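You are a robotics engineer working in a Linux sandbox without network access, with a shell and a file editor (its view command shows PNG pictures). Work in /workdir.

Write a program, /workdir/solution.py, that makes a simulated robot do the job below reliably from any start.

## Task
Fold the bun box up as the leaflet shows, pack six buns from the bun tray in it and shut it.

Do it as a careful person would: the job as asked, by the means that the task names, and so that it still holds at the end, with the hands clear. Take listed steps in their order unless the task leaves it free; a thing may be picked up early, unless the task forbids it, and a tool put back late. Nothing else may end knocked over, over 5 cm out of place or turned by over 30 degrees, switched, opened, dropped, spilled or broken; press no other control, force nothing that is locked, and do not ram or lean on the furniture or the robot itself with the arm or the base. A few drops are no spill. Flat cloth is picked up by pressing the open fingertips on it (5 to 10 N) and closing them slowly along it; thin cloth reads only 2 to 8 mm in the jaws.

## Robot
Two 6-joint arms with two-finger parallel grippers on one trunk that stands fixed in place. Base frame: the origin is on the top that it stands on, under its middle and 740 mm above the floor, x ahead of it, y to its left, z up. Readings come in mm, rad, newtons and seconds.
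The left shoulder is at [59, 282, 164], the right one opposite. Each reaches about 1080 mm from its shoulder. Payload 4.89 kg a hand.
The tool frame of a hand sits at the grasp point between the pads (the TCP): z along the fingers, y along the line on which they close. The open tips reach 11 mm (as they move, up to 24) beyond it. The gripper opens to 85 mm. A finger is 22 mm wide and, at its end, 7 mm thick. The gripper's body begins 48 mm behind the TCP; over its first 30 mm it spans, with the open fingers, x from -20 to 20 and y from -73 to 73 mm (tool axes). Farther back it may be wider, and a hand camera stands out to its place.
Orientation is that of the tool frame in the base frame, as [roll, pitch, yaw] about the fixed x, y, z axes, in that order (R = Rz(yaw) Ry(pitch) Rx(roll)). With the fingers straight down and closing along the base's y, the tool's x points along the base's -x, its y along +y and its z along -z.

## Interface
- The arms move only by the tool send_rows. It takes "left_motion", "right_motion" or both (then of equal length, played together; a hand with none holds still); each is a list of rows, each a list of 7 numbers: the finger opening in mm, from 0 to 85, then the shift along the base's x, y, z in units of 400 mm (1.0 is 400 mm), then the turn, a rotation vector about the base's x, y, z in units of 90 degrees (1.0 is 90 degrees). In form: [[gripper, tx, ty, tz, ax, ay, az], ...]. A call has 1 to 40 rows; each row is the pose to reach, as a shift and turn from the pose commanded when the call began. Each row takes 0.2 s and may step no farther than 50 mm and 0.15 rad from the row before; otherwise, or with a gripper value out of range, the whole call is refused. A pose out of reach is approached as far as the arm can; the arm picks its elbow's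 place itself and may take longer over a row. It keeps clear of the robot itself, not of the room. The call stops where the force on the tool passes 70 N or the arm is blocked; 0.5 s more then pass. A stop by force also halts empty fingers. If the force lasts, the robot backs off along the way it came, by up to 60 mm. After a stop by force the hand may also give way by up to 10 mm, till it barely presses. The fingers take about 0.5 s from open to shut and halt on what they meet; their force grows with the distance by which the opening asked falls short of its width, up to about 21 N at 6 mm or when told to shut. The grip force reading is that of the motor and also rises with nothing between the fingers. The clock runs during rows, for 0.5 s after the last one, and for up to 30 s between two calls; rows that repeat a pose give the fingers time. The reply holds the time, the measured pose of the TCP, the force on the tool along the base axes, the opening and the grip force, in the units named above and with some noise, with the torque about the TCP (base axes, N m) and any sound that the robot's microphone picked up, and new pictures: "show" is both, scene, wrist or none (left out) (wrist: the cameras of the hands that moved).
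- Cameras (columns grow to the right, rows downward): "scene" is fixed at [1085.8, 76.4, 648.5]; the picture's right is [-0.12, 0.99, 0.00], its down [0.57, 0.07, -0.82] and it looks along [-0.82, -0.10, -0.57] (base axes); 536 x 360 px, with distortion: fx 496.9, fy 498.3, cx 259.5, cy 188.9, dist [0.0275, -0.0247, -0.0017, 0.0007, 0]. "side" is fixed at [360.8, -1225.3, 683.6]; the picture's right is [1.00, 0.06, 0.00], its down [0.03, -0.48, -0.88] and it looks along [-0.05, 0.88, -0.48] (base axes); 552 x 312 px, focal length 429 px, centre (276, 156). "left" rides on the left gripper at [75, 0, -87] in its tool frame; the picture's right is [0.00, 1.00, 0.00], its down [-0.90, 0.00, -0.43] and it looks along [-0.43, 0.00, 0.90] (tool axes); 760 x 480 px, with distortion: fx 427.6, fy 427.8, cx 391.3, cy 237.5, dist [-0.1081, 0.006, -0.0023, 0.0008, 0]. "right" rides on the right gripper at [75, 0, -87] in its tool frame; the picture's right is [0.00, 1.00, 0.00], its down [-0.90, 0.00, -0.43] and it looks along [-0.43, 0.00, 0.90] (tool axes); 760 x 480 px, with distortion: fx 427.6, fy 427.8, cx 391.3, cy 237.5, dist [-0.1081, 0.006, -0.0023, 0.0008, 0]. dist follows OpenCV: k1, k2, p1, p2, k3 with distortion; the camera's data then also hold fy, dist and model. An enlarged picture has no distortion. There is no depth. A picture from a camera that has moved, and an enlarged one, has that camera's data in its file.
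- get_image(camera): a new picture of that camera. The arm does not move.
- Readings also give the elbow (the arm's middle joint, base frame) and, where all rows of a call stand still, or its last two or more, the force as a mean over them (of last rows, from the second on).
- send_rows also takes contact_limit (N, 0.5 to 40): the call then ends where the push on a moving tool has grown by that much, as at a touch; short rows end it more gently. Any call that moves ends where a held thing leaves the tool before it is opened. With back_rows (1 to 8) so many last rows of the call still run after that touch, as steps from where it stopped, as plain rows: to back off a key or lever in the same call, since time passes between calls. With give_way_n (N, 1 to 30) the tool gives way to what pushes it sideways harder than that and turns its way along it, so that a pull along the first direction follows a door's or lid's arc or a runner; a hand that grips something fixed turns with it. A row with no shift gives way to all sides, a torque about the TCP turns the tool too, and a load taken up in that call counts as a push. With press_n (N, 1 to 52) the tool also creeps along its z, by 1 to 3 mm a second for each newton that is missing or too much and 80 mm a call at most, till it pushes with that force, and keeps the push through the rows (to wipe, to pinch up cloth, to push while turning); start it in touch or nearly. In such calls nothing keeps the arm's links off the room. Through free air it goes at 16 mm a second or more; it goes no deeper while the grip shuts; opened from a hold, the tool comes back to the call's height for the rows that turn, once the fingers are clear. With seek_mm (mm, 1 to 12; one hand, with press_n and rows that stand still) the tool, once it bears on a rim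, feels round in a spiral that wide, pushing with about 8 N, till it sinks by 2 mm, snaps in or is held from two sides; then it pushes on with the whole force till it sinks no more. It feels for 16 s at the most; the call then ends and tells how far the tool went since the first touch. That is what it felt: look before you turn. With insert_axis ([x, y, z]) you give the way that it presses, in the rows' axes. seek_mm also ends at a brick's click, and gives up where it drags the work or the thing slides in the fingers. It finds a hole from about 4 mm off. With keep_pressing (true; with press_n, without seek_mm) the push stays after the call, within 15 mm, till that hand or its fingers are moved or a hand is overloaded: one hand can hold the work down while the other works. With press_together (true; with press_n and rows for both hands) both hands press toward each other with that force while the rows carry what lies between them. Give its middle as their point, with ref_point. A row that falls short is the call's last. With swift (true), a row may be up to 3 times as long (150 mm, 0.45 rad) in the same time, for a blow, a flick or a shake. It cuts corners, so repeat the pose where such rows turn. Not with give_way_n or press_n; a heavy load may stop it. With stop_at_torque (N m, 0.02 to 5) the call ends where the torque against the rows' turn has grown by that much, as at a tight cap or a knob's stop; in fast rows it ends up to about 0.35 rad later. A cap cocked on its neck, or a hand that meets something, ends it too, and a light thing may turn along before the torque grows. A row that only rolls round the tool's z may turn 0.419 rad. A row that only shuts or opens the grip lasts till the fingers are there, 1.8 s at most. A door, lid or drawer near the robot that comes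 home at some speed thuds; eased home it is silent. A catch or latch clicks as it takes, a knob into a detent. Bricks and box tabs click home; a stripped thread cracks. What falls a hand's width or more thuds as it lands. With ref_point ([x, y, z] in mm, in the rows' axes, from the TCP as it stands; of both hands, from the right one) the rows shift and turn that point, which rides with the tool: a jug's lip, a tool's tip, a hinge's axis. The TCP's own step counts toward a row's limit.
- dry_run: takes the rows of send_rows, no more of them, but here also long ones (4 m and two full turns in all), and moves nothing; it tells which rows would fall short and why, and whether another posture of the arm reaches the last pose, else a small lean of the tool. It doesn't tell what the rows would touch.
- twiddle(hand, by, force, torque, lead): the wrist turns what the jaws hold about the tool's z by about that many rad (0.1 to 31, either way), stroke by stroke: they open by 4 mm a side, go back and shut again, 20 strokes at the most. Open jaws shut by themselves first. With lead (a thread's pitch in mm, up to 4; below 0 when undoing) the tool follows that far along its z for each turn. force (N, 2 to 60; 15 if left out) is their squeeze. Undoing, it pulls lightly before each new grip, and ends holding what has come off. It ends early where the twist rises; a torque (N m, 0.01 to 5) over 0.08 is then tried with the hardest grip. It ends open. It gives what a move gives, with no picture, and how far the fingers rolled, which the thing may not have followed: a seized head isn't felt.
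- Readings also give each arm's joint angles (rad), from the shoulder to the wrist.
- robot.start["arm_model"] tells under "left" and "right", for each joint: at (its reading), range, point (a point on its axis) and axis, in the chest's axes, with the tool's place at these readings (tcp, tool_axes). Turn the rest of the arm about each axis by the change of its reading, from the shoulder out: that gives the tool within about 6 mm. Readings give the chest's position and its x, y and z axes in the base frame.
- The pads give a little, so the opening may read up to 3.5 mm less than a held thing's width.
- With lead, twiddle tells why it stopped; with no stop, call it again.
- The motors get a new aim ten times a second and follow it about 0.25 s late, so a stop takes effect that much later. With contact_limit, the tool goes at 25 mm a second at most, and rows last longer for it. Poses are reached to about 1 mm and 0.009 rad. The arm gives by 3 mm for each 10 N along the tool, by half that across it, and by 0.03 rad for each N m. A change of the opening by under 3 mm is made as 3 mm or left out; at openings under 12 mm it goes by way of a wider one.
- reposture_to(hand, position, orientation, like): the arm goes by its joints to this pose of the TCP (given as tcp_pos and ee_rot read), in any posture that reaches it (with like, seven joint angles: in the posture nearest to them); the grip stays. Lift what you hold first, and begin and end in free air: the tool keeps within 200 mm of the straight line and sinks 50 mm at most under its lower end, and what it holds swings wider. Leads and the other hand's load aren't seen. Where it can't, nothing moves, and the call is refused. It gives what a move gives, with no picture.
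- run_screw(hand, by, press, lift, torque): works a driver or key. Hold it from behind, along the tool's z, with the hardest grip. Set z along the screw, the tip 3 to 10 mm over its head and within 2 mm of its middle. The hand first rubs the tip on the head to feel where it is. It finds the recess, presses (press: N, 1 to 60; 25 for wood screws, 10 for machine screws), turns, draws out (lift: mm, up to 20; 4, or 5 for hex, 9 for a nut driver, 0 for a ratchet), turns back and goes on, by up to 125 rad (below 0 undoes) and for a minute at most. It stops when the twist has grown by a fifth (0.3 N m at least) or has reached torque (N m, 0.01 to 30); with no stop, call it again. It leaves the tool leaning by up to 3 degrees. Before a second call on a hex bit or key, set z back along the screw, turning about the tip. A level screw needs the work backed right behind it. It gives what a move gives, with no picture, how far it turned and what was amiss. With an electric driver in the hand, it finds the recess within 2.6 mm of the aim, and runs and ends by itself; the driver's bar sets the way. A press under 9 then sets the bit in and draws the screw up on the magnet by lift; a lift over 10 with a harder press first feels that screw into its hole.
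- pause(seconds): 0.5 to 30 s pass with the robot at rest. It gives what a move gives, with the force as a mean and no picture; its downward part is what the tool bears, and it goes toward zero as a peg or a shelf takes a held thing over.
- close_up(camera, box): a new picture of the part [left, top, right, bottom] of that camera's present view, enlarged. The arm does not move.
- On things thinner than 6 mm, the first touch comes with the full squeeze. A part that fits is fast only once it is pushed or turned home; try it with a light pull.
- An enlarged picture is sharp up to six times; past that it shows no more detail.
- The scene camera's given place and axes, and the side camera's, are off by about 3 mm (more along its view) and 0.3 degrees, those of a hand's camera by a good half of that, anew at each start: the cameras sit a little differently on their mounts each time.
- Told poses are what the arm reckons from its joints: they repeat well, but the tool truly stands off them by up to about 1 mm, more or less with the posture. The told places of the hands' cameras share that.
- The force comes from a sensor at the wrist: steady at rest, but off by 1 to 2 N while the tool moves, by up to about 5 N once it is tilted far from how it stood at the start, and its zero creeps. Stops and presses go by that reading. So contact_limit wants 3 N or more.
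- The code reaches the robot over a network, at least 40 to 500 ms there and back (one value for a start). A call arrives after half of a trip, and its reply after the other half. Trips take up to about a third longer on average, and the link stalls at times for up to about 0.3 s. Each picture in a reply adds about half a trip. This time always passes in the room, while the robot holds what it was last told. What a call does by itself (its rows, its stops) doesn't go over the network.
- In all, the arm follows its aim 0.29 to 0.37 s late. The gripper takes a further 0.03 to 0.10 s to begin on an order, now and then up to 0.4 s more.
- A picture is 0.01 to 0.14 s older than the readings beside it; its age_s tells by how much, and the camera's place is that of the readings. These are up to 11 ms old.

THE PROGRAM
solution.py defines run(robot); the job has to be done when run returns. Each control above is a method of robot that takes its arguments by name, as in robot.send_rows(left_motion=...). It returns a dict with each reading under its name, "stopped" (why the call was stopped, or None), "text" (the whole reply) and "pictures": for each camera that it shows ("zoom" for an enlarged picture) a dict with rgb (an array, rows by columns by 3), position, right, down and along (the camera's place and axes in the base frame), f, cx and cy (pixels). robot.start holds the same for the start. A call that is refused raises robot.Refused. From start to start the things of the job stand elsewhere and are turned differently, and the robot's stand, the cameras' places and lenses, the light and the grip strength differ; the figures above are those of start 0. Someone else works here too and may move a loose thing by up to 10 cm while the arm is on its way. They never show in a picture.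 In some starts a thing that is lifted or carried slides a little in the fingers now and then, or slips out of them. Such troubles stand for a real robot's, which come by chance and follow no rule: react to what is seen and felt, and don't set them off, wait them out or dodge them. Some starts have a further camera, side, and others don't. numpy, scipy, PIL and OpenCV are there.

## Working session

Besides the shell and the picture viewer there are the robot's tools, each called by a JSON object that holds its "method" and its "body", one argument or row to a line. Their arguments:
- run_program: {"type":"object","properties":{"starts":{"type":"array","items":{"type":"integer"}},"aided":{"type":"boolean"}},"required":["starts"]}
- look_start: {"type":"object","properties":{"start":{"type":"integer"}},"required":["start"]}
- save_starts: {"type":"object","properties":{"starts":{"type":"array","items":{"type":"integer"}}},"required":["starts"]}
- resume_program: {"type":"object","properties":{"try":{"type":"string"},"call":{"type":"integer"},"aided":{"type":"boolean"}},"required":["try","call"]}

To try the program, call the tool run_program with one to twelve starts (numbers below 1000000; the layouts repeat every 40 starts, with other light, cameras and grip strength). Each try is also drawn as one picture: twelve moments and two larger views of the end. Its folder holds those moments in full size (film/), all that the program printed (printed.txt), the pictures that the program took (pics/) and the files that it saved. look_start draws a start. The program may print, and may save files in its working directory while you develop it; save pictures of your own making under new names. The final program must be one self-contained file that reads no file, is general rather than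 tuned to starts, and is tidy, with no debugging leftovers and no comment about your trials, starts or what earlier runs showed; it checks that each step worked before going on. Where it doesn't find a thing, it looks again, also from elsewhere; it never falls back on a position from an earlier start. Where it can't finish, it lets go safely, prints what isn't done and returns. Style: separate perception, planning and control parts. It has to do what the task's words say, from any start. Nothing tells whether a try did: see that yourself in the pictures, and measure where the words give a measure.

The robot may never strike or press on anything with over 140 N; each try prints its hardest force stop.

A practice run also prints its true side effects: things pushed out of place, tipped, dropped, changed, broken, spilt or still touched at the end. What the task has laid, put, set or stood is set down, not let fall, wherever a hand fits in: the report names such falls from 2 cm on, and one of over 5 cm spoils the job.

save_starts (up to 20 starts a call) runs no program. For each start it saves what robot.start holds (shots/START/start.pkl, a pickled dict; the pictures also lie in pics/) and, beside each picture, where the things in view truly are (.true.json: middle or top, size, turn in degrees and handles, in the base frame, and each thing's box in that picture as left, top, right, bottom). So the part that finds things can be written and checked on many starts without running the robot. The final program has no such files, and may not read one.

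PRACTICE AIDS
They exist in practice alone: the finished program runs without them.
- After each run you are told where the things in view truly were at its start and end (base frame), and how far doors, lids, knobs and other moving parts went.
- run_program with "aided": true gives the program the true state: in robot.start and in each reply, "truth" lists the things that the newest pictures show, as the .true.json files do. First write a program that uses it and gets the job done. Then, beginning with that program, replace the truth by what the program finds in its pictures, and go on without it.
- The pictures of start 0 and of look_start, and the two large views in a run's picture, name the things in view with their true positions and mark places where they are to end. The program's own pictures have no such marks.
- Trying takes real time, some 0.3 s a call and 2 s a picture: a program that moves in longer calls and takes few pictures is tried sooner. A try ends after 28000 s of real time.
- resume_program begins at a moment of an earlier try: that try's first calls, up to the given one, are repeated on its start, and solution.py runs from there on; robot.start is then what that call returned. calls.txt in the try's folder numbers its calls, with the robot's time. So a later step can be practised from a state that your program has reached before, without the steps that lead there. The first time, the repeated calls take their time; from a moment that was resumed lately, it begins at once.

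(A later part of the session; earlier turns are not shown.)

```bash
cd /workdir && cat src/60_job.py; cat dev/trace.py
```

```text
# ---------------------------------------------------------------- the job: looking and getting about

GLANCES = ((26, 50), (58, 50), (40, 300), (58, -150))  # a hand's tilt, and the x that it looks toward
HALF_OPEN = ((44, 9), (50, 50), (68, 55))  # angles of the back wall and the lid, once they were raised


def glance(hand, pose, tilt, x):
    """The pose in which a hand looks toward the robot's middle, its wrist staying where it is."""
    wrist = pose.p - WRIST_TO_TCP * pose.R[:, 2]
    way = unit((vec(x, 100 * SIDE[hand], 0) - wrist) * (1, 1, 0))
    z = way * sin(tilt) + DOWN * cos(tilt)
    return Pose(wrist + WRIST_TO_TCP * z, tool_axes(z, np.cross(z, way)), pose.gap)


def apart(one, two):
    """How far a thing's outer parts move from one spot to the other."""
    return norm(one[:2] - two[:2]) + 3 * abs(wrap(one[2] - two[2]))


class Bench:
    """What is known of the things on the table, and the looks and moves that keep it known."""

    def __init__(self, robot):
        self.arms, self.random = Arms(robot), np.random.default_rng(0)
        self.rest = dict(self.arms.aim)
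        self.room, self.spot, self.folds, self.filled = None, None, {}, set()

    def things(self, but=None):
        packed = [bun_capsule(to_world(self.spot, Pack.PLACES[i])) for i in self.filled]
        return join(self.room.things(but), lying(self.spot, box_capsules(self.folds)), *packed)

    def travel(self, goals, holding=False):
        """Takes each hand to the first of its poses. A hand without any makes way."""
        for hand, poses in plan_travel(self.room, self.things(), self.arms.aim, goals, self.random):
            self.arms.fly(hand, poses, holding=holding and hand in goals)

    def go_to_rest(self):
        self.travel({hand: stack([pose]) for hand, pose in self.rest.items()})

    def glances(self):
        """From where they rest, the hands look toward the robot. Gives all the views so far."""
        views = self.arms.views(HANDS)
        for count, (tilt, x) in enumerate(GLANCES):
            for hand in HANDS:
                self.arms.fly(hand, [glance(hand, self.rest[hand], tilt, x)])
            views += self.arms.views(HANDS)
            if count:
                yield views + self.arms.views(['scene'])

    def survey(self):
        """Finds the blank, the tray and its buns, the leaflet and the table's edge."""
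        for views in self.glances():
            box = fit_box(views, search_box(views, {}), {}, {})
            tray, buns = search_tray(views)
            beyond = vec(*to_world(box.spot, 400 * Y)[:2], box.spot[2])
            leaflet, match = search_leaflet(views[2:], spots_near(beyond, 500, 300, 60))
            on_table = np.vstack([to_world(box.spot, [0 * UP]), to_world(tray, TRAY_PLACES), 0 * UP])
            edge, contrast = search_table_edge(views, leaflet, on_table)
            if box.share > 0.5 and np.median(buns) > 0.4 and match > 0.3 and contrast > 30:
                self.spot, self.room = box.spot, Room(edge, leaflet, tray, list(to_world(tray, TRAY_PLACES)))
                return
        raise Trouble('the box, the tray and the leaflet are not all to be seen')

    def looks_at(self, point):
        """Views of a point from above, by one hand after the other."""
        for hand, pose in plan_looks(self.room, self.things(), self.arms.aim, point):
            try:
                self.travel({hand: stack([pose])})
            except NoRoom:
                continue
            yield self.arms.views([hand, other(hand), 'scene'])

    def fit(self, views, shapes):
        """The best fit of the box in one of these shapes; where it was, or else farther off."""
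        def fitted(spot, folds):
            return fit_box(views, spot, folds, {name: 8 if name in ('back', 'lid', 'flap') else 3
                                                for name in folds})

        fits = [fitted(self.spot, folds) for folds in shapes]
        if max(fit.share for fit in fits) < 0.65:
            fits += [fitted(search_box(views, folds, self.spot[:2]), folds) for folds in shapes]
        return max(fits, key=lambda fit: fit.share)

    def find_box(self, *shapes, anywhere=False):
        """Looks where the box is now; `anywhere` lets the hands go for a better view."""
        for views in itertools.chain([self.arms.views()], self.looks_at(self.spot) if anywhere else ()):
            fit = self.fit(views, shapes or [self.folds])
            if fit.share > 0.45 and fit.error < 4.5:
                self.spot = fit.spot
                return views, fit
        raise Trouble('the box does not look as it should')

    def find_leaflet(self):
        self.go_to_rest()
        for views in self.glances():
            leaflet, match = search_leaflet(views[2:], spots_near(self.room.leaflet, 180, 140, 35))
            if match > 0.35:
                self.room = self.room.having(leaflet=leaflet)
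                return
        raise Trouble('the leaflet is not to be seen')

    def places(self):
        return to_world(self.spot, Pack.PLACES * (1, 1, 0))

    def take_stock(self):
        """Looks whether the packed buns are in their places, and finds all the others anew."""
        loose, hands = [], [self.arms.aim[hand].p for hand in HANDS]
        hands.sort(key=lambda at: norm(at[:2] - self.room.tray[:2]))
        for point in (self.spot, self.room.tray, hands[0], (self.room.tray + self.spot) / 2, hands[1]):
            for views in itertools.islice(self.looks_at(point), 1):
                if point is self.spot:
                    self.spot = self.fit(views, [self.folds]).spot
                    self.filled = {i for i in self.filled if shows_bun(views[0], self.places()[i]) > -0.3}
                known = loose + [self.places()[i] for i in self.filled]
                loose += [bun for bun in find_buns(views[0]) if all(norm(bun - at) > 20 for at in known)]
            if len(loose) + len(self.filled) >= len(Pack.PLACES):
                break
        self.room.buns = loose

    def carry(self, hand, grip, path):
        """Slides the box along a path of spots."""
        spots = np.vstack([path[:1], path, path[-1:]])
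        spots[:, 2] = np.unwrap(spots[:, 2], period=360)
        spots = np.vstack([(spots[:-2] + 2 * spots[1:-1] + spots[2:]) / 4, spots[-1:]])
        ahead = placed(spots, grip.down)
        self.travel({hand: stack([placed(self.spot, rows_of(grip.poses, 0)), *zip(*ahead)])})
        self.find_box()
        if apart(self.spot, path[0]) > 30:
            raise Trouble('the box has been moved')
        if isinstance(grip, Drag):
            return self.drag(hand, grip, spots)
        worker = Worker(self.arms, hand, self.spot)
        worker.pinch(grip)
        self.arms.move(hand, [Pose(p, R, 0) for p, R, _ in zip(*ahead)][1:], 15)
        worker.let_go(grip)
        self.spot = spots[-1]
        self.find_box()

    def drag(self, hand, grip, spots):
        """The blank lags behind the fingers, so it is drawn on in strokes."""
        for _ in range(4 + len(spots) // 2):
            nearest = np.argmin(norm(spots[:, :2] - self.spot[:2]))
            way = (spots[min(nearest + 4, len(spots) - 1)] - self.spot) * (1, 1, 0)
            if norm(way) < 5:
                return
            stroke = way + unit(way) * min(0.4 * norm(way), 15)
            Worker(self.arms, hand, self.spot).lower(shifted(grip.down, 4 * UP))
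            self.arms.press(hand, 11)
            self.arms.move(hand, [shifted(self.arms.aim[hand], stroke)], 12, press_n=11)
            self.arms.lift(hand, grip.poses.p[0, 2])
            self.spot = self.spot + 0.7 * stroke
            self.find_box()

    def slide_leaflet(self, goal):
        """Takes the leaflet by its edge and slides it to a spot."""
        start = self.room.leaflet
        if apart(start, goal) < 30:
            return
        self.go_to_rest()
        self.room.keep_within(self.room.having(leaflet=goal))
        hand, grip = plan_leaflet_grip(self.room, self.things(self.room.board), goal)
        self.travel({hand: stack([*zip(*placed(start, grip.poses)), *zip(*placed(goal, grip.poses))])})
        worker = Worker(self.arms, hand, start)
        worker.take_edge(grip)
        worker.spot = goal
        worker.move([grip.down._replace(gap=0)] * 2, 8)
        self.room = self.room.having(leaflet=goal)
        worker.leave_edge(grip)
        self.find_leaflet()
        if apart(self.room.leaflet, goal) > 40:
            raise Trouble('the leaflet has not come along')


# ---------------------------------------------------------------- the job: its steps

STAGES = [[f'{side} wall' for side in SIDES],
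          [f'{side} {end} ear' for side in SIDES for end in ENDS], ['front'],
          [f'{side} wing' for side in SIDES] + ['flap'], ['back']]
SKILLS = {Swing: Worker.swing, EarPush: Worker.turn_ear, FrontSwing: Worker.lock_front,
          BackSwing: Worker.raise_back}
MOST_TRIES = 7  # at one step


class Job(Bench):
    def __init__(self, robot):
        super().__init__(robot)
        self.done, self.plan, self.tried = [], [], Counter()
        self.may_slide = True

    def bun_grip(self, hand, bun):
        return plan_bun_grip(self.room, self.things(bun), hand, bun, stance_of(hand, self.arms.aim[hand])[5])

    def stages(self):
        """The tasks that are left."""
        stages = [[Task(name, HANDS) for name in stage if name not in self.done] for stage in STAGES]
        if len(self.filled) < len(Pack.PLACES):
            reach = {tuple(hand for hand in HANDS if self.bun_grip(hand, bun)) for bun in self.room.buns}
            if not any(reach):
                raise Trouble('no bun is within reach')
            stages.append([Task('bun', hands) for hands in sorted(reach) if hands])
        return tuple(tuple(stage) for stage in [*stages, [Task('lid', HANDS)]] if stage)

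    def make_plan(self):
        """Plans the rest of the job. The leaflet is slid aside only if there is no room otherwise."""
        plan = Planner(self.room, self.tried, self.random).plan(State(self.spot, self.folds, self.stages()))
        if self.may_slide and (not plan or plan[-1].then.stages):
            goal, gain = leaflet_aside(self.room)
            if gain > 8 and leaflet_distance(goal, to_world(self.spot, box_points(self.folds))).min() > 0:
                self.may_slide = False
                self.persist(lambda: self.slide_leaflet(goal), self.find_leaflet)
                return self.make_plan()
        if not plan:
            raise NoRoom('there is no room for the next step')
        return plan

    def get_ready(self):
        """Gives the way to do the next step, once the box lies where the hands can do it."""
        stages = self.stages()
        while self.plan and without(stages, self.plan[0].choice.step.name, self.plan[0].choice.hand) == stages:
            del self.plan[0]
        for _ in range(5):
            self.plan = self.plan or self.make_plan()
            carries, choice, then = self.plan[0]
            self.plan[0] = Turn([], choice, then)
            for carry in carries:
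                if apart(self.spot, carry.path[0]) < 25:
                    self.carry(*carry)
            if apart(self.spot, choice.spot) < 40 and still_fits(self.room, self.spot, choice, self.random):
                return choice
            self.plan = []
        raise Trouble('the box does not go where it is needed')

    def hover_over(self, choice, goals):
        """Brings the hands to their places, and makes sure that the box is still under them."""
        self.travel(goals)
        before = self.spot
        self.find_box()
        if apart(before, self.spot) > 25 or not still_fits(self.room, self.spot, choice, self.random):
            raise Trouble('the box has been moved')
        return [Worker(self.arms, hand, self.spot) for hand in goals]

    def confirm(self, step):
        """Makes sure that the box has the shape that the step was to give it."""
        views, _ = self.find_box(step.after, self.folds, anywhere=True)
        for views in itertools.chain([views], self.looks_at(self.spot)):
            rather = shows_rather(views, self.spot, step.after, self.folds)
            if abs(rather) > 0.3:
                break
        if rather < 0.1:
            raise Trouble(f'the {step.name} has not stayed')
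        self.folds = step.after
        self.done.append(step.name)

    def fold(self, choice):
        work, hold = choice.work, choice.hold
        worker, holder = self.hover_over(choice, {choice.hand: placed(self.spot, work.poses),
                                                  other(choice.hand): placed(self.spot, hold.poses)})
        holder.hold(hold, work.holding)
        worker.try_out(work)
        SKILLS[type(work)](worker, work)
        worker.leave(work)
        holder.let_go(hold)
        self.confirm(choice.step)

    def take_bun(self, hand, then):
        """Takes the bun that lies nearest to the box. Gives the pose in which it was gripped."""
        bun = min((bun for bun in self.room.buns if self.bun_grip(hand, bun)),
                  key=lambda bun: norm(bun[:2] - self.spot[:2]))
        poses = self.bun_grip(hand, bun)
        self.travel({hand: stack([*zip(*poses), *zip(*then)])})
        found = [each for each in find_buns(*self.arms.views([hand])) if norm(each - bun) < 20]
        if not found:
            raise Trouble('the bun has been moved')
        grip = shifted(rows_of(poses, 1), found[0] - bun)
        if self.arms.ease_down(hand, grip, 24):
            raise Trouble('a finger came down on something')
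        self.arms.grip(hand, BUN_GRIP)
        if not self.arms.holds(hand):
            raise Trouble('the jaws did not get the bun')
        self.room.buns = [each for each in self.room.buns if each is not bun]
        return grip._replace(gap=BUN_GRIP)

    def set_bun_down(self, hand, pose):
        self.arms.ease_down(hand, pose, 15)
        self.arms.grip(hand, BUN_GRIP + 13)
        self.arms.lift(hand, 130)

    def pack(self, choice):
        """Takes a loose bun and sets it down on a free place in the box."""
        hand, place = choice.hand, min(set(range(len(Pack.PLACES))) - self.filled)
        down = around_bun(Pack.PLACES[place], choice.work.R)._replace(gap=BUN_GRIP)
        grip = self.take_bun(hand, placed(self.spot, choice.work.poses))
        try:
            self.arms.lift(hand, 100, holding=True)
            self.travel({hand: placed(self.spot, stack([hover(down, 105), down]))}, holding=True)
            before = self.spot
            self.find_box()
            if apart(before, self.spot) > 25 or not self.arms.holds(hand):
                raise Trouble('the bun or the box is not where it was')
        except Trouble:
            if self.arms.holds(hand):
                self.travel({hand: stack([hover(grip, 105), grip])})
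                self.set_bun_down(hand, grip)
            raise
        self.set_bun_down(hand, placed(self.spot, down))
        self.filled.add(place)

    def check_packed(self):
        self.take_stock()
        if len(self.filled) < len(Pack.PLACES):
            raise Trouble('not all the buns lie in their places')
        self.done.append('buns')

    def shut(self, choice):
        work, hold, hand = choice.work, choice.hold, choice.hand
        laid = {**self.folds, 'back': 90, 'lid': 70}
        waiting, route = plan_waiting(
            self.room, join(self.room.things(), lying(self.spot, box_capsules(laid))), other(hand),
            placed(self.spot, rows_of(hold.poses, 0)),
            swept(hand, placed(self.spot, work.poses)),
            Arm(hand, placed(self.spot, work.laying(160))).body, self.random)
        worker, stop = self.hover_over(choice, {hand: placed(self.spot, work.poses),
                                                other(hand): stack([waiting])})
        worker.try_out(work)
        worker.lay_lid(work)
        self.arms.fly(stop.hand, route)
        stop.back_up(hold, worker, work)
        worker.tuck_flap(work)
        worker.press_lid(work)
        stop.move([hold.at(20)], 8)
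        stop.leave(hold)
        self.arms.lift(hand, HOVER)
        self.spot = self.spot + worker.offset * (1, 1, 0)
        self.confirm(choice.step)

    def next_step(self):
        if len(self.filled) == len(Pack.PLACES) and 'buns' not in self.done:
            return self.check_packed()
        choice = self.get_ready()
        try:
            {'bun': self.pack, 'lid': self.shut}.get(choice.step.name, self.fold)(choice)
        except Trouble:
            self.tried[choice.step.name, choice.step.works.index(choice.work)] += 1
            raise

    def let_go(self):
        for hand in HANDS:
            self.arms.settle(hand)
            pose = self.arms.measured(hand)
            if pose.p[2] < 260:
                if pose.gap > 0.5:
                    self.arms.grip(hand, min(85, pose.gap + 12))
                self.arms.lift(hand, max(130, pose.p[2] + 30))

    def look_again(self):
        """Finds out how things stand after a step that went wrong."""
        self.plan = []
        if 'buns' in self.done:
            shapes = [{**self.folds, 'back': back, 'lid': lid} for back, lid in HALF_OPEN]
            self.folds = self.find_box(*shapes, anywhere=True)[1].folds
        elif 'back' in self.done:
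            self.find_box(anywhere=True)
            self.take_stock()
        else:
            self.find_box(anywhere=True)

    def persist(self, action, recover):
        """Does something, and tries again while that goes wrong."""
        for count in range(MOST_TRIES):
            try:
                if count:
                    self.let_go()
                    recover()
                return action()
            except Trouble as trouble:
                if count == MOST_TRIES - 1:
                    raise
                print(f'Trying again: {trouble}.')
                self.room.caution += 8 * isinstance(trouble, Blocked)

    def work(self):
        if not self.room:
            self.survey()
        while 'lid' not in self.done:
            self.persist(self.next_step, self.look_again)
            self.room.caution = 0

    def tidy_up(self):
        self.let_go()
        if self.room.leaflet is not self.room.home:
            self.persist(lambda: self.slide_leaflet(self.room.home), self.find_leaflet)
        self.go_to_rest()


def run(robot):
    job = Job(robot)
    try:
        job.work()
    except Trouble as trouble:
        missing = [name for name in [*sum(STAGES, []), 'buns', 'lid'] if name not in job.done]
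        print(f'Giving up: {trouble}. Not done: {", ".join(missing)}.')
    try:
        if job.room:
            job.tidy_up()
    except Trouble as trouble:
        print(f'Not tidied up: {trouble}.')


# ======== development tracing
import time, builtins, pickle, traceback
_t0 = time.time(); _DRY = 1
_log = open('log.txt', 'w')
_N = {'calls': 0, 'clock': 0, 'job': None, 'truth': {}, 'looks': 0, 'pics': []}
def print(*a): builtins.print(f"[{_N['calls']}|{_N['clock']:.0f}|{time.time()-_t0:.0f}]", *a, file=_log, flush=True)
np.set_printoptions(precision=1, suppress=True, linewidth=250)
class _Robot:
    def __init__(s, robot): s.r = robot; s.start = robot.start; s.Refused = robot.Refused
    def __getattr__(s, name):
        def call(**k):
            _N['calls'] += name != 'dry_run' or _DRY
            r = getattr(s.r, name)(**k); _N['clock'] = r.get('clock', _N['clock'])
            for t in r.get('truth', []): _N['truth'][t['name'] if t['name'] != 'bun' else ('bun', len(_N['truth']))] = t
            if name == 'dry_run' and 'short' in r['text']: print('DRY', r['text'][:250])
            if name == 'get_image': _N['pics'].append((k['camera'], r['pictures'][k['camera']]))
            if name == 'send_rows':
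                h = 'left' if 'left_motion' in k else 'right'
                extra = [l for l in r['text'].split('\n') if l and not l.startswith(('left_', 'right_', 'chest', 'clock', 'left joints', 'right joints', 'stopped', 'stops so'))]
                who = [f.name for f in traceback.extract_stack()[:-1] if f.name not in ('call', 'move', 'fly', '<lambda>', 'run', '<module>', 'w')][-2:]
                p = vec(*r[h+'_tcp_pos']); j = _N['job']
                loc = to_local(j.spot, p) if j and j.spot is not None else p
                print('  ', '/'.join(who), h[0], len(k[h+'_motion']), loc, 'F', r[h+'_force'], 'O', r[other(h)+'_force'], 'g', r[h+'_finger_gap'], r[h+'_finger_force'], (r['stopped'] or '').replace('the force on the tool changed by as much as was asked', 'TOUCH').split(';')[0], ' | '.join(extra)[:250])
            return r
        return call
def _wrap(owner, name, before=None, after=None):
    f = getattr(owner, name) if not isinstance(owner, dict) else owner[name]
    def w(*a, **k):
        if before: before(*a, **k)
        t = time.time(); r = f(*a, **k)
        if after: after(r, time.time()-t, *a, **k)
        return r
    owner.__setitem__(name, w) if isinstance(owner, dict) else setattr(owner, name, w)
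def _short(n): return n[8:].replace('left', 'l').replace('right', 'r').replace(' lid ', ' ').replace('front ear', 'fe').replace('back ear', 'be')
def _views0(arms, *a): _N['truth'] = {}; _N['pics'] = []
def _views1(r, t, arms, *a):
    j = _N['job']; _N['looks'] += 1
    pics = {c: {**p, 'rgb': cv2.imencode('.png', p['rgb'])[1]} for c, p in _N['pics']}
    pickle.dump(dict(pics=pics, poses={h: tuple(arms.measured(h)) for h in HANDS}, truth=list(_N['truth'].values()), spot=j.spot, folds=j.folds, filled=j.filled, call=_N['calls']), open(f"look{_N['looks']:03d}.pkl", 'wb'))
_wrap(Arms, 'views', _views0, _views1)
def _fit(f, t, views, spot, folds, *a):
    b = _N['truth'].get('bun box'); e = ''
    if b: d = f.spot - (*b['centre'][:2], b['yaw']); d[2] = wrap(d[2]); e = f"ERR {d} tilt {b['tilt']}"
    print(f"look{_N['looks']} fit", f.spot, f'share {f.share:.2f} sd {f.error:.1f}', e, f'{t:.1f}s', {_short(n): t['now'] for n, t in _N['truth'].items() if 'now' in t and n.startswith('bun box') and abs(t['now']) > .5})
_wrap(globals(), 'fit_box', None, _fit)
_wrap(globals(), 'shows_rather', None, lambda r, t, *a: print(f'rather {r:.2f}'))
def _plans(r, t, *a): print('PLANNED', len(r), r and not r[-1].then.stages, f'cost {sum(x.choice.cost for x in r):.0f} {t:.0f}s')
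_wrap(Planner, 'plan', None, _plans)
_wrap(Job, 'carry', lambda j, hand, grip, path: print('CARRY', hand, type(grip).__name__, grip.lean, path[0], path[-1]))
def _plan(c, t, *a):
    lean = lambda w: round(float(np.degrees(np.arccos(min(1, -w.poses.R[1][2, 2])))))
    print('PLAN', c.step.name, c.hand, f'cost {c.cost:.0f} lean {lean(c.work)}', c.hold and (c.hold.poses.p[1], lean(c.hold)), c.spot)
_wrap(Job, 'get_ready', None, _plan)
def _state(j, *a):
    r = j.room; L = lambda v: np.round(v, 1).tolist()
    print('STATE', repr(dict(call=_N['calls'], spot=L(j.spot), folds={k: float(v) for k, v in j.folds.items()}, done=j.done, filled=sorted(j.filled), room=[L(r.edge), L(r.leaflet), L(r.tray), L(r.buns), L(r.home)], rest={h: [np.round(v, 4).tolist() for v in p] for h, p in j.rest.items()})))
for _n in ('next_step', 'slide_leaflet', 'tidy_up'): _wrap(Job, _n, _state)
_wrap(globals(), 'search_leaflet', None, lambda r, t, *a: print('LEAFLET', r[0], f'{r[1]:.1f} {t:.1f}s'))
_wrap(globals(), 'search_table_edge', None, lambda r, t, *a: print('EDGE', r[0], f'{r[1]:.1f} {t:.1f}s'))
_wrap(globals(), 'search_tray', None, lambda r, t, *a: print('TRAY', r[0], np.round(r[1] * 100), _N['truth'].get('bun tray', {}).get('centre'), _N['truth'].get('bun tray', {}).get('yaw')))
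_wrap(globals(), 'plan_leaflet_grip', None, lambda r, t, room, things, goal: print('LGRIP', r[0], r[1].down.p, r[1].down.R[:, 2] * 100, r[1].cost, room.leaflet, goal))
def _buns(r, t, *a):
    T = [vec(*v['centre']) for k, v in _N['truth'].items() if k[0] == 'bun']
    print('BUNS', len(r), 'of', len(T), [(np.round(b[:2]).tolist(), T and round(float(min(norm(b[:2] - x[:2]) for x in T)), 1)) for b in r])
_wrap(globals(), 'find_buns', None, _buns)
def _init(r, t, j, robot):
    _N['job'] = j
    S = globals().get('RESUME')
    if S:
        _N['calls'] = S['call']; j.spot = vec(*S['spot']); j.folds, j.done, j.filled = S['folds'], S['done'], set(S['filled'])
        edge, leaflet, tray, buns, home = S['room']
        j.room = Room(vec(*edge), vec(*leaflet), vec(*tray), [vec(*v) for v in buns], None if home == leaflet else vec(*home))
        j.rest = {h: Pose(np.array(p), np.array(R), g) for h, (p, R, g) in S['rest'].items()}
_wrap(Job, '__init__', None, _init)
_run = run
def run(robot):
    try: _run(_Robot(robot))
    except Exception: print(traceback.format_exc())
    print('END')
```

```bash
cd /workdir && ls; ls runs 2>/dev/null | tail -20; cat sum lg mkd; for s in 200 207 212 220 221 228; do d=$(ls -d */055_start$s 055_start$s 2>/dev/null | head -1); echo "== $d"; grep -n -E "DRY|out of reach|Trying|Giving|Not tidied" $d/log.txt | cut -c1-420 | head -8; done
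```

```text
__pycache__
dev
last
lg
mk
mkd
pics
runs
shots
solution.py
src
start0
sum
tmp
053_start13
053_start18
053_start2
053_start5
053_start9
054_start0
055_start200
055_start202
055_start203
055_start205
055_start207
055_start210
055_start212
055_start220
055_start221
055_start225
055_start228
055_start237
056_start202
057_start202
#!/usr/bin/env python3
"""./sum RUN : digest of each start's log"""
import sys,glob,re,itertools
for d in sorted(glob.glob(f'/workdir/runs/{sys.argv[1]}*')):
    L=open(d+'/log.txt').read().split('\n');out=[]
    for l in L:
        m=re.match(r'\[(\d+)\|(\d+)\|(\d+)\] (.*)',l);c,t=(m[1],m[4]) if m else ('',l)
        if t.startswith('PLAN '):
            n=re.match(r'PLAN (.*) (left|right) cost',t)
            out.append((c,''.join(w[0] for w in n[1].split())+(n[1][-3] if 'wing' in n[1] else n[1][1] if ' ' not in n[1] else '')+n[2][0].upper()))
        elif t.startswith('CARRY'): out.append(('','>'+t[6]))
        elif t.startswith('LGRIP'): out.append((c,'LEAF'))
        elif re.match('Trying|Giving|Not tid|Not done|DRY|.*Error|  File',t): out.append((c,'['+t.replace('Trying again: ','').replace('the ','').split('. Not done')[0][:90]+']'))
    s=[]
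    for n,g in itertools.groupby(out,key=lambda x:x[1]):
        g=list(g);s.append(n+(f'x{len(g)}' if len(g)>1 else '')+('@'+g[0][0] if g[0][0] and (n[0] in '[L' or n[:2] in('ba','bu','li') or len(sys.argv)>2) else ''))
    print('==',d.split('/')[-1][4:],L[-2][:25],' '.join(s)[:900])
#!/usr/bin/env python3
"""./lg RUN_startN FROM TO : log lines of these calls"""
import sys,re
a,b=int(sys.argv[2]),int(sys.argv[3])
for l in open(f'/workdir/runs/{sys.argv[1]}/log.txt'):
    m=re.match(r'\[(\d+)\|(\d+)\|(\d+)\] +(.*)',l)
    if m and a<=int(m[1])<=b and 'STATE' not in l and (len(sys.argv)<5 or re.search(sys.argv[4],l)):
        t=re.sub(r' +',' ',m[4]).replace(', ',',').replace('[ ','[').replace(' ]',']').replace("'",'')
        t=re.sub(r'stopped in row (\d+) \(\w+ hand\)',r'r\1',t);t=re.sub(r' O \[[^]]*\]',lambda o:'' if max(map(lambda x:abs(float(x)),o[0][4:-1].split(',')))<3 else ' O'+str([round(float(x)) for x in o[0][4:-1].split(',')]).replace(' ',''),t)
        print(m[1],re.sub(r'^\w+/','',t)[:230])
#!/bin/bash
# dev build; optional: ./mkd TRY CALL  -> resume state from that try's log
cd /workdir; cat src/*.py dev/trace.py > solution.py
if [ -n "$1" ]; then echo "RESUME = $(grep -h "STATE {'call': $2," runs/$1/log.txt | head -1 | sed 's/.*STATE //')" >> solution.py; tail -1 solution.py | cut -c1-150; fi
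python3 -m py_compile solution.py
== runs/055_start200
32:[35|136|492]    hover_over/travel l 21 [-19.5  45.6 130.9] F [-0.9, 0.7, 0.3] O [-2.0, -0.5, 0.3] g 0.0 23.9  left hand out of reach, approached as far as the arm can: row 19 (row 19: the arm would meet the other arm; short by 14.0 mm and 0.035 rad)
33:[35|136|492] Trying again: the left hand: out of reach.
== runs/055_start207
34:[37|129|443]    hover_over/travel l 8 [184.4 -18.8 189.7] F [0.4, 0.1, 0.6] O [0.5, -2.2, -4.8] g 0.0 15.8  left hand out of reach, approached as far as the arm can: row 5 (row 5: the arm would meet the other arm; short by 11.0 mm and 0.087 rad)
35:[37|129|443] Trying again: the left hand: out of reach.
36:[38|130|444]    let_go/lift l 3 [184.4 -18.6 191.6] F [0.2, 0.1, -0.1] O [0.7, -2.1, -4.8] g 0.0 16.2  left hand out of reach, approached as far as the arm can: row 1 (row 1: the arm would meet the other arm; short by 4.0 mm and 0.0 rad)
37:[38|130|444] Trying again: the left hand: out of reach.
38:[39|131|445]    let_go/lift l 3 [184.5 -18.6 191.6] F [0.1, -0.1, 0.1] O [0.6, -2.1, -4.9] g 0.0 16.5  left hand out of reach, approached as far as the arm can: row 1 (row 1: the arm would meet the other arm; short by 6.0 mm and 0.0 rad)
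39:[39|131|445] Trying again: the left hand: out of reach.
40:[40|132|446]    let_go/lift l 3 [184.5 -18.6 191.6] F [0.0, -0.2, 0.2] O [0.5, -2.1, -4.8] g 0.0 16.0  left hand out of reach, approached as far as the arm can: row 1 (row 1: the arm would meet the other arm; short by 6.0 mm and 0.0 rad)
41:[40|132|446] Trying again: the left hand: out of reach.
== runs/055_start212
20:[19|62|152]    leave_edge/grip r 3 [-306.   542.3  268.1] F [0.4, 0.5, -2.0] O [-0.2, 0.4, 0.1] g 65.6 0.0  right hand out of reach, approached as far as the arm can: row 1 (row 1: the arm can't take that pose from this posture; short by 0.0 mm and 0.052 rad)
21:[19|62|152] Trying again: the right hand: out of reach.
35:[36|126|483]    hover_over/travel r 40 [117.3 -64.7 425.9] F [-0.3, -0.1, 0.1] O [-0.4, 0.9, 0.2] g 0.0 35.1  right hand out of reach, approached as far as the arm can: row 15 (row 15: the arm would meet the other arm; short by 6.0 mm and 0.035 rad)
36:[36|126|483] Trying again: the right hand: out of reach.
465:[512|1120|1926]    leave_edge/grip r 3 [-353.6 -598.2  268.3] F [1.6, -0.1, -2.0] O [0.3, -0.2, 0.2] g 66.3 0.1  right hand out of reach, approached as far as the arm can: row 1 (row 1: the arm can't take that pose from this posture; short by 0.0 mm and 0.052 rad)
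466:[512|1120|1926] Trying again: the right hand: out of reach.
== runs/055_start220
15:[16|48|738] Trying again: the box does not look as it should.
256:[294|666|1608]    hover_over/travel r 30 [-68.  134.  349.1] F [-1.1, -0.3, -0.3] O [0.8, 0.9, 0.3] g 0.0 32.5  right hand out of reach, approached as far as the arm can: row 29 (row 29: the arm would meet the other arm; short by 23.0 mm and 0.122 rad)
257:[294|666|1608] Trying again: the right hand: out of reach.
258:[295|667|1609]    let_go/lift l 3 [-158.1  220.6  175.7] F [0.6, 0.7, 0.3] O [-1.0, -0.1, -0.5] g 0.0 32.3  left hand out of reach, approached as far as the arm can: row 1 (row 1: the arm would meet the other arm; short by 5.0 mm and 0.0 rad)
259:[295|667|1609] Trying again: the left hand: out of reach.
260:[296|668|1610]    let_go/lift l 3 [-158.1  220.6  175.6] F [0.6, 0.5, 0.3] O [-1.3, -0.3, -0.3] g 0.0 32.7  left hand out of reach, approached as far as the arm can: row 1 (row 1: the arm would meet the other arm; short by 6.0 mm and 0.0 rad)
261:[296|668|1610] Trying again: the left hand: out of reach.
262:[297|668|1611]    let_go/lift l 3 [-158.1  220.6  175.6] F [0.5, 0.6, 0.2] O [-1.1, 0.1, -0.6] g 0.0 33.0  left hand out of reach, approached as far as the arm can: row 1 (row 1: the arm would meet the other arm; short by 6.0 mm and 0.0 rad)
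== runs/055_start221
13:[13|46|349]    hover_over/travel l 6 [186.7  12.1 184.4] F [-0.1, 0.2, 0.6] O [-2.2, 0.5, -2.7] g 0.0 27.2  left hand out of reach, approached as far as the arm can: row 3 (row 3: the arm would meet the other arm; short by 8.0 mm and 0.052 rad)
14:[13|46|349] Trying again: the left hand: out of reach.
15:[14|47|350]    let_go/lift l 3 [186.8  12.2 184.6] F [0.1, 0.6, 0.7] O [-2.5, 0.5, -2.7] g 0.0 27.1  left hand out of reach, approached as far as the arm can: row 1 (row 1: the arm would meet the other arm; short by 6.0 mm and 0.0 rad)
16:[14|47|350] Trying again: the left hand: out of reach.
17:[15|48|351]    let_go/lift l 3 [186.8  12.2 184.6] F [0.1, 0.3, 0.7] O [-2.5, 0.5, -2.7] g 0.0 27.0  left hand out of reach, approached as far as the arm can: row 1 (row 1: the arm would meet the other arm; short by 6.0 mm and 0.0 rad)
18:[15|48|351] Trying again: the left hand: out of reach.
19:[16|49|352]    let_go/lift l 3 [186.9  12.2 184.5] F [0.0, 0.7, 0.6] O [-2.4, 0.3, -2.9] g 0.0 27.2  left hand out of reach, approached as far as the arm can: row 1 (row 1: the arm would meet the other arm; short by 6.0 mm and 0.0 rad)
20:[16|49|352] Trying again: the left hand: out of reach.
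== runs/055_start228
18:[17|65|238]    slide_leaflet/take_edge r 18 [-185.5  435.7  271.1] F [-0.2, 0.6, 2.6] O [-0.5, -0.2, -0.4] g 66.0 0.0 stopped in row 18 (right hand): TOUCH right hand out of reach, approached as far as the arm can: row 18 (row 18: the arm would meet the robot's body; short by 4.0 mm and 0.0 rad)
21:[19|68|241] Trying again: a finger met the leaflet.
38:[40|127|329]    slide_leaflet/take_edge r 17 [-185.6  435.5  302.2] F [-0.2, 0.4, 2.0] O [-0.2, -0.3, -0.3] g 66.0 0.1  right hand out of reach, approached as far as the arm can: row 10 (row 10: the arm would meet the robot's body; short by 7.0 mm and 0.0 rad)
39:[40|127|329] Trying again: the right hand: out of reach.
57:[62|198|420]    slide_leaflet/take_edge r 17 [-185.5  435.   294.2] F [-0.2, 0.2, 2.5] O [-0.5, 0.0, -0.1] g 66.0 0.0  right hand out of reach, approached as far as the arm can: row 11 (row 11: the arm would meet the robot's body; short by 4.0 mm and 0.0 rad)
58:[62|198|420] Trying again: the right hand: out of reach.
76:[84|270|505]    slide_leaflet/take_edge r 17 [-185.3  434.4  288.1] F [-0.4, 0.6, 2.1] O [-0.8, -0.2, -0.3] g 66.0 0.1  right hand out of reach, approached as far as the arm can: row 13 (row 13: the arm would meet the robot's body; short by 7.0 mm and 0.0 rad)
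77:[84|270|505] Trying again: the right hand: out of reach.
```

```bash
cd /workdir && cat tmp/mock.py tmp/L.py tmp/P.py tmp/ed.py tmp/all.sh
```

```text
import sys,glob,pickle,time,traceback
for f in sorted(glob.glob('/workdir/src/*.py')): exec(compile(open(f).read(),f,'exec'),globals())
np.set_printoptions(precision=0,suppress=True,linewidth=200)
W=pickle.load(open('/workdir/tmp/worlds.pkl','rb'))
class Mock:
    class Refused(Exception): pass
    def __init__(s,n):
        s.r=dict(pickle.load(open(f'/workdir/shots/{n}/start.pkl','rb')));s.start=dict(s.r);s.rows=0;s.calls=0;s.worst=[];s.job=None
    def pose(s,h): return Pose(vec(*s.r[h+'_tcp_pos']),Rotation.from_euler('xyz',s.r[h+'_ee_rot']).as_matrix(),max(0,s.r[h+'_finger_gap']))
    def send_rows(s,**k):
        h='left' if 'left_motion' in k else 'right';M=np.array(k[h+'_motion']);p=s.pose(h);s.rows+=len(M);s.calls+=1
        assert len(M)<=40
        P=Pose(p.p+M[:,1:4]*400,Rotation.from_rotvec(M[:,4:]*np.pi/2).as_matrix()@p.R,M[:,0])
        a=Arm(h,P);o=arm_clearance(a.body,Arm(other(h),s.pose(other(h))).body).min()
        m=s.job.room.arm_margin(a,capsules(((0,0,-99),(0,0,-99),1))).min()
        if min(o,m)<-3: s.worst.append(f"{'/'.join([f.name for f in traceback.extract_stack()[:-1] if f.name not in ('call','move','fly')][-2:])}:{h[0]}:{o:.0f},{m:.0f}")
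        s.r={**s.r,h+'_tcp_pos':P.p[-1],h+'_ee_rot':Rotation.from_matrix(P.R[-1]).as_euler('xyz'),h+'_finger_gap':M[-1,0],'text':'heard: click','stopped':None}
        return s.r
    def pause(s,seconds): s.rows+=seconds*5;return s.r
def survey(j):
    j.spot=vec(*w['box']);j.room=Room(w['edge'],w['leaflet'],w['tray'],list(to_world(w['tray'],TRAY_PLACES)));j.arms.robot.job=j
Job.survey=survey
Job.find_box=lambda j,*a,**k:([],Fit(j.spot,j.folds,1,1))
Job.find_leaflet=lambda j:j.go_to_rest()
shows_bun=lambda *a:1
Job.fit=lambda j,*a:Fit(j.spot,j.folds,1,1)
shows_rather=lambda *a:1
find_buns=lambda *a:list(job.room.buns)+[to_world(job.spot,Pack.PLACES[i]*(1,1,0)) for i in job.filled]
Arms.views=lambda *a:[None]
Arms.holds=lambda *a:True
Worker.bear_on_edge=lambda w,way:w.lower(way.start)
Worker.snap_in=lambda w,way:setattr(w.arms,'heard','click')
Mock.dry_run=lambda s,**k:{'text':''}
Arms.force=lambda *a:np.zeros(3)
Arms.press=lambda *a,**k:None
_g=Arms.grip
Arms.grip=lambda a,h,g:max(_g(a,h,g),3)
_sl=Job.slide_leaflet
def sl(j,goal): out.append(f'L{norm(goal[:2]-j.room.leaflet[:2]):.0f}');_sl(j,goal)
Job.slide_leaflet=sl
MOST_TRIES=3
def short(n): return ''.join(w[0] for w in n.split())+(n[-3] if 'wing' in n else n[1] if ' ' not in n else '')
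_c=Job.carry
def carry(j,hand,grip,path): out.append(f">{hand[0]}{'t' if grip.lean else ''}({path[-1][0]:.0f},{path[-1][1]:.0f},{wrap(path[-1][2]):.0f})");_c(j,hand,grip,path)
Job.carry=carry
_r=Job.get_ready
def ready(j):
    c=_r(j);out.append(f"{short(c.step.name)}{c.hand[0].upper()}");return c
Job.get_ready=ready
_m=Job.make_plan
Job.make_plan=lambda j:(out.append('P'),_m(j))[1]
import builtins
def print(*a): out.append('['+' '.join(map(str,a))+']')
if __name__=='__main__':
  for n in map(int,sys.argv[1:]):
    w=W[n];R=Mock(n);out=[];t=time.time();job=Job(R)
    try: job.work();job.tidy_up()
    except Trouble as e: out.append('FAIL '+str(e))
    except Exception: out.append(traceback.format_exc())
    builtins.print(n,' '.join(out),f'| {R.calls} calls {R.rows/5+R.calls*.8:.0f}s sim, {time.time()-t:.0f}s cpu',R.worst,flush=True)
exec(open('/workdir/tmp/P.py').read())
def look(f):
    D=pickle.load(open(f,'rb'));A={h:Arm(h,Pose(*D['poses'][h])).body for h in HANDS};V=[]
    for c,p in D['pics'].items():
        p={**p,'rgb':cv2.imdecode(p['rgb'],1)}
        B=join(MAST,*PEDESTAL.values(),*[some(A[h],np.r_[:WRIST,HAND+3:13]) if h==c else A[h] for h in HANDS])
        v=View(p,B,1.5 if c in HANDS else 4);v.name=c;K=np.diag([*v.focal,1]);K[:2,2]=v.centre
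        v.rgb=cv2.undistort(p['rgb'],K,vec(*p['dist'])) if p.get('dist') is not None else p['rgb'];V.append(v)
    return V,D
import sys,pickle,glob,time,json
sys.path.insert(0,'/workdir/tmp')
def src(*fs):
    for f in fs: exec(compile(open(f).read(),f,'exec'),globals())
src(*[f for f in sorted(glob.glob('/workdir/src/*.py')) if f[13]<'5'])
np.set_printoptions(precision=1,suppress=True,linewidth=200)
from lay import layout
def pose_of(r,h): return Pose(vec(*r[h+'_tcp_pos']),Rotation.from_euler('xyz',r[h+'_ee_rot']).as_matrix(),max(0,r[h+'_finger_gap']))
def views_of(r,cams=('left','right','scene'),arms=None):
    A={h:Arm(h,pose_of(arms or r,h)).body for h in HANDS};V=[]
    for c,p in r['pictures'].items():
        if c not in cams: continue
        B=join(MAST,*PEDESTAL.values(),*[some(A[h],np.r_[:WRIST,HAND+3:13]) if h==c else A[h] for h in HANDS])
        v=View(p,B,1.5 if c in HANDS else 4);v.rgb=p['rgb'];v.name=c
        K=np.diag([*v.focal,1]);K[:2,2]=v.centre
        if p.get('dist') is not None: v.rgb=cv2.undistort(p['rgb'],K,vec(*p['dist']))
        V.append(v)
    return V
def surveys():
    for d in sorted(glob.glob('/workdir/runs/*/survey.pkl')):
        n=int(d.split('start')[1].split('/')[0]);D=pickle.load(open(d,'rb'))
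        yield n,D
def overlay(v,spot,folds):
    im=v.rgb[:,:,::-1].copy()
    l,i,at,n=silhouette(v,spot,folds,np.zeros(6))
    if len(at):
        o,f=edge_offsets(v,at,n,4)
        for p,k in zip(at,f): cv2.circle(im,tuple(np.int32(p*8)),8,(0,255,0) if k else (0,0,255),-1,shift=3)
    return im
def sub(path, a, b):
    s = open(path).read(); assert s.count(a) == 1, (path, a, s.count(a)); open(path, 'w').write(s.replace(a, b))
def cut(path, a, b, new):
    s = open(path).read(); i = s.index(a); j = s.index(b, i) if b else len(s); open(path, 'w').write(s[:i] + new + s[j:])
H, B, A, V, R2, R, W, P, T, C, K, J = ('/workdir/src/' + n + '.py' for n in '00_head 10_box 20_arm 30_view 32_room 40_room 42_ways 44_plan 46_route 50_arms 52_skills 60_job'.split())
export OMP_NUM_THREADS=1 OPENBLAS_NUM_THREADS=1
cd /workdir; S=$1; shift; A=();B=(); i=0
for n in ${@:-$(seq 0 39)}; do if ((i++%2)); then B+=($n); else A+=($n); fi; done
python3 $S ${A[@]} > tmp/o0.txt 2>&1 & python3 $S ${B[@]} > tmp/o1.txt 2>&1; wait; cat tmp/o0.txt tmp/o1.txt | sort -s -n -k1,1
```

```bash
cd /workdir && ls runs/055_start200 | head -30; sed -n 33,38p runs/055_start200/calls.txt | cut -c1-400; grep -h "DRY" runs/04[6-9]*/log.txt runs/05*/log.txt | head -5 | cut -c1-400; ls runs/046*; ls tmp | tr '\n' ' '
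```

```text
calls.txt
film
film.png
log.txt
look001.pkl
look002.pkl
look003.pkl
look004.pkl
look005.pkl
look006.pkl
look007.pkl
look008.pkl
look009.pkl
look010.pkl
look011.pkl
look012.pkl
look013.pkl
look014.pkl
look015.pkl
look016.pkl
look017.pkl
look018.pkl
look019.pkl
look020.pkl
look021.pkl
look022.pkl
look023.pkl
look024.pkl
look025.pkl
look026.pkl
33 100.6 s get_image
34 101.2 s get_image
35 136.3 s send_rows
36 138.0 s send_rows
37 138.3 s get_image
38 138.9 s get_image
[202|522|702] DRY right hand would fall short: row 4, 5, 6, 7, 8, 9, 10, 11, 12 (row 4: the arm would meet the robot's body; short by 12.0 mm and 0.0 rad; another posture of the arm reaches the last pose)
runs/046_start2:
cal.pkl
calls.txt
film
film.png
pics
printed.txt
solution.py

runs/046_start29:
cal.pkl
calls.txt
film
film.png
pics
printed.txt
solution.py

runs/046_start6:
cal.pkl
calls.txt
film
film.png
pics
printed.txt
solution.py

runs/046_start8:
cal.pkl
calls.txt
film
film.png
pics
printed.txt
solution.py
L.py P.py S.pkl SV.py a.png a40.png a57.png a65.png a77.png all.sh avg.npy b.png bundata.pkl bunviews.pkl c1.py c2.py c3.py c4.py c5.py c6.py chk.py d1.py ed.py ed1.py ed2.py f1.py f2.py f3.py f4.py f5.py f6.py f7.py fb.pkl fit2.py fit3.py fit4.py fitcol.py geo.py hand.py l1.py l2.py l3.py lay.py lay0.png lay1.png lay2.py lf.py lf.txt lg1.py lg2.py lg3.py m.png m2.png mock.out mock.py mock_all.txt mont.py o.png o0.txt o1.txt p1.py p2.out p2.py p3.py p4.py p5.py p6.py prof sl.py src_bak_054 src_p2 t1.py t10.png t10.py t11.py t12.py t13.py t14.py t15.py t2.py t3.py t4.py t5.py t6.py t7.py t8.py t9.py t_arm.py travel17.pkl travel7.pkl v.png vis.py worlds.pkl x.npy 
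```

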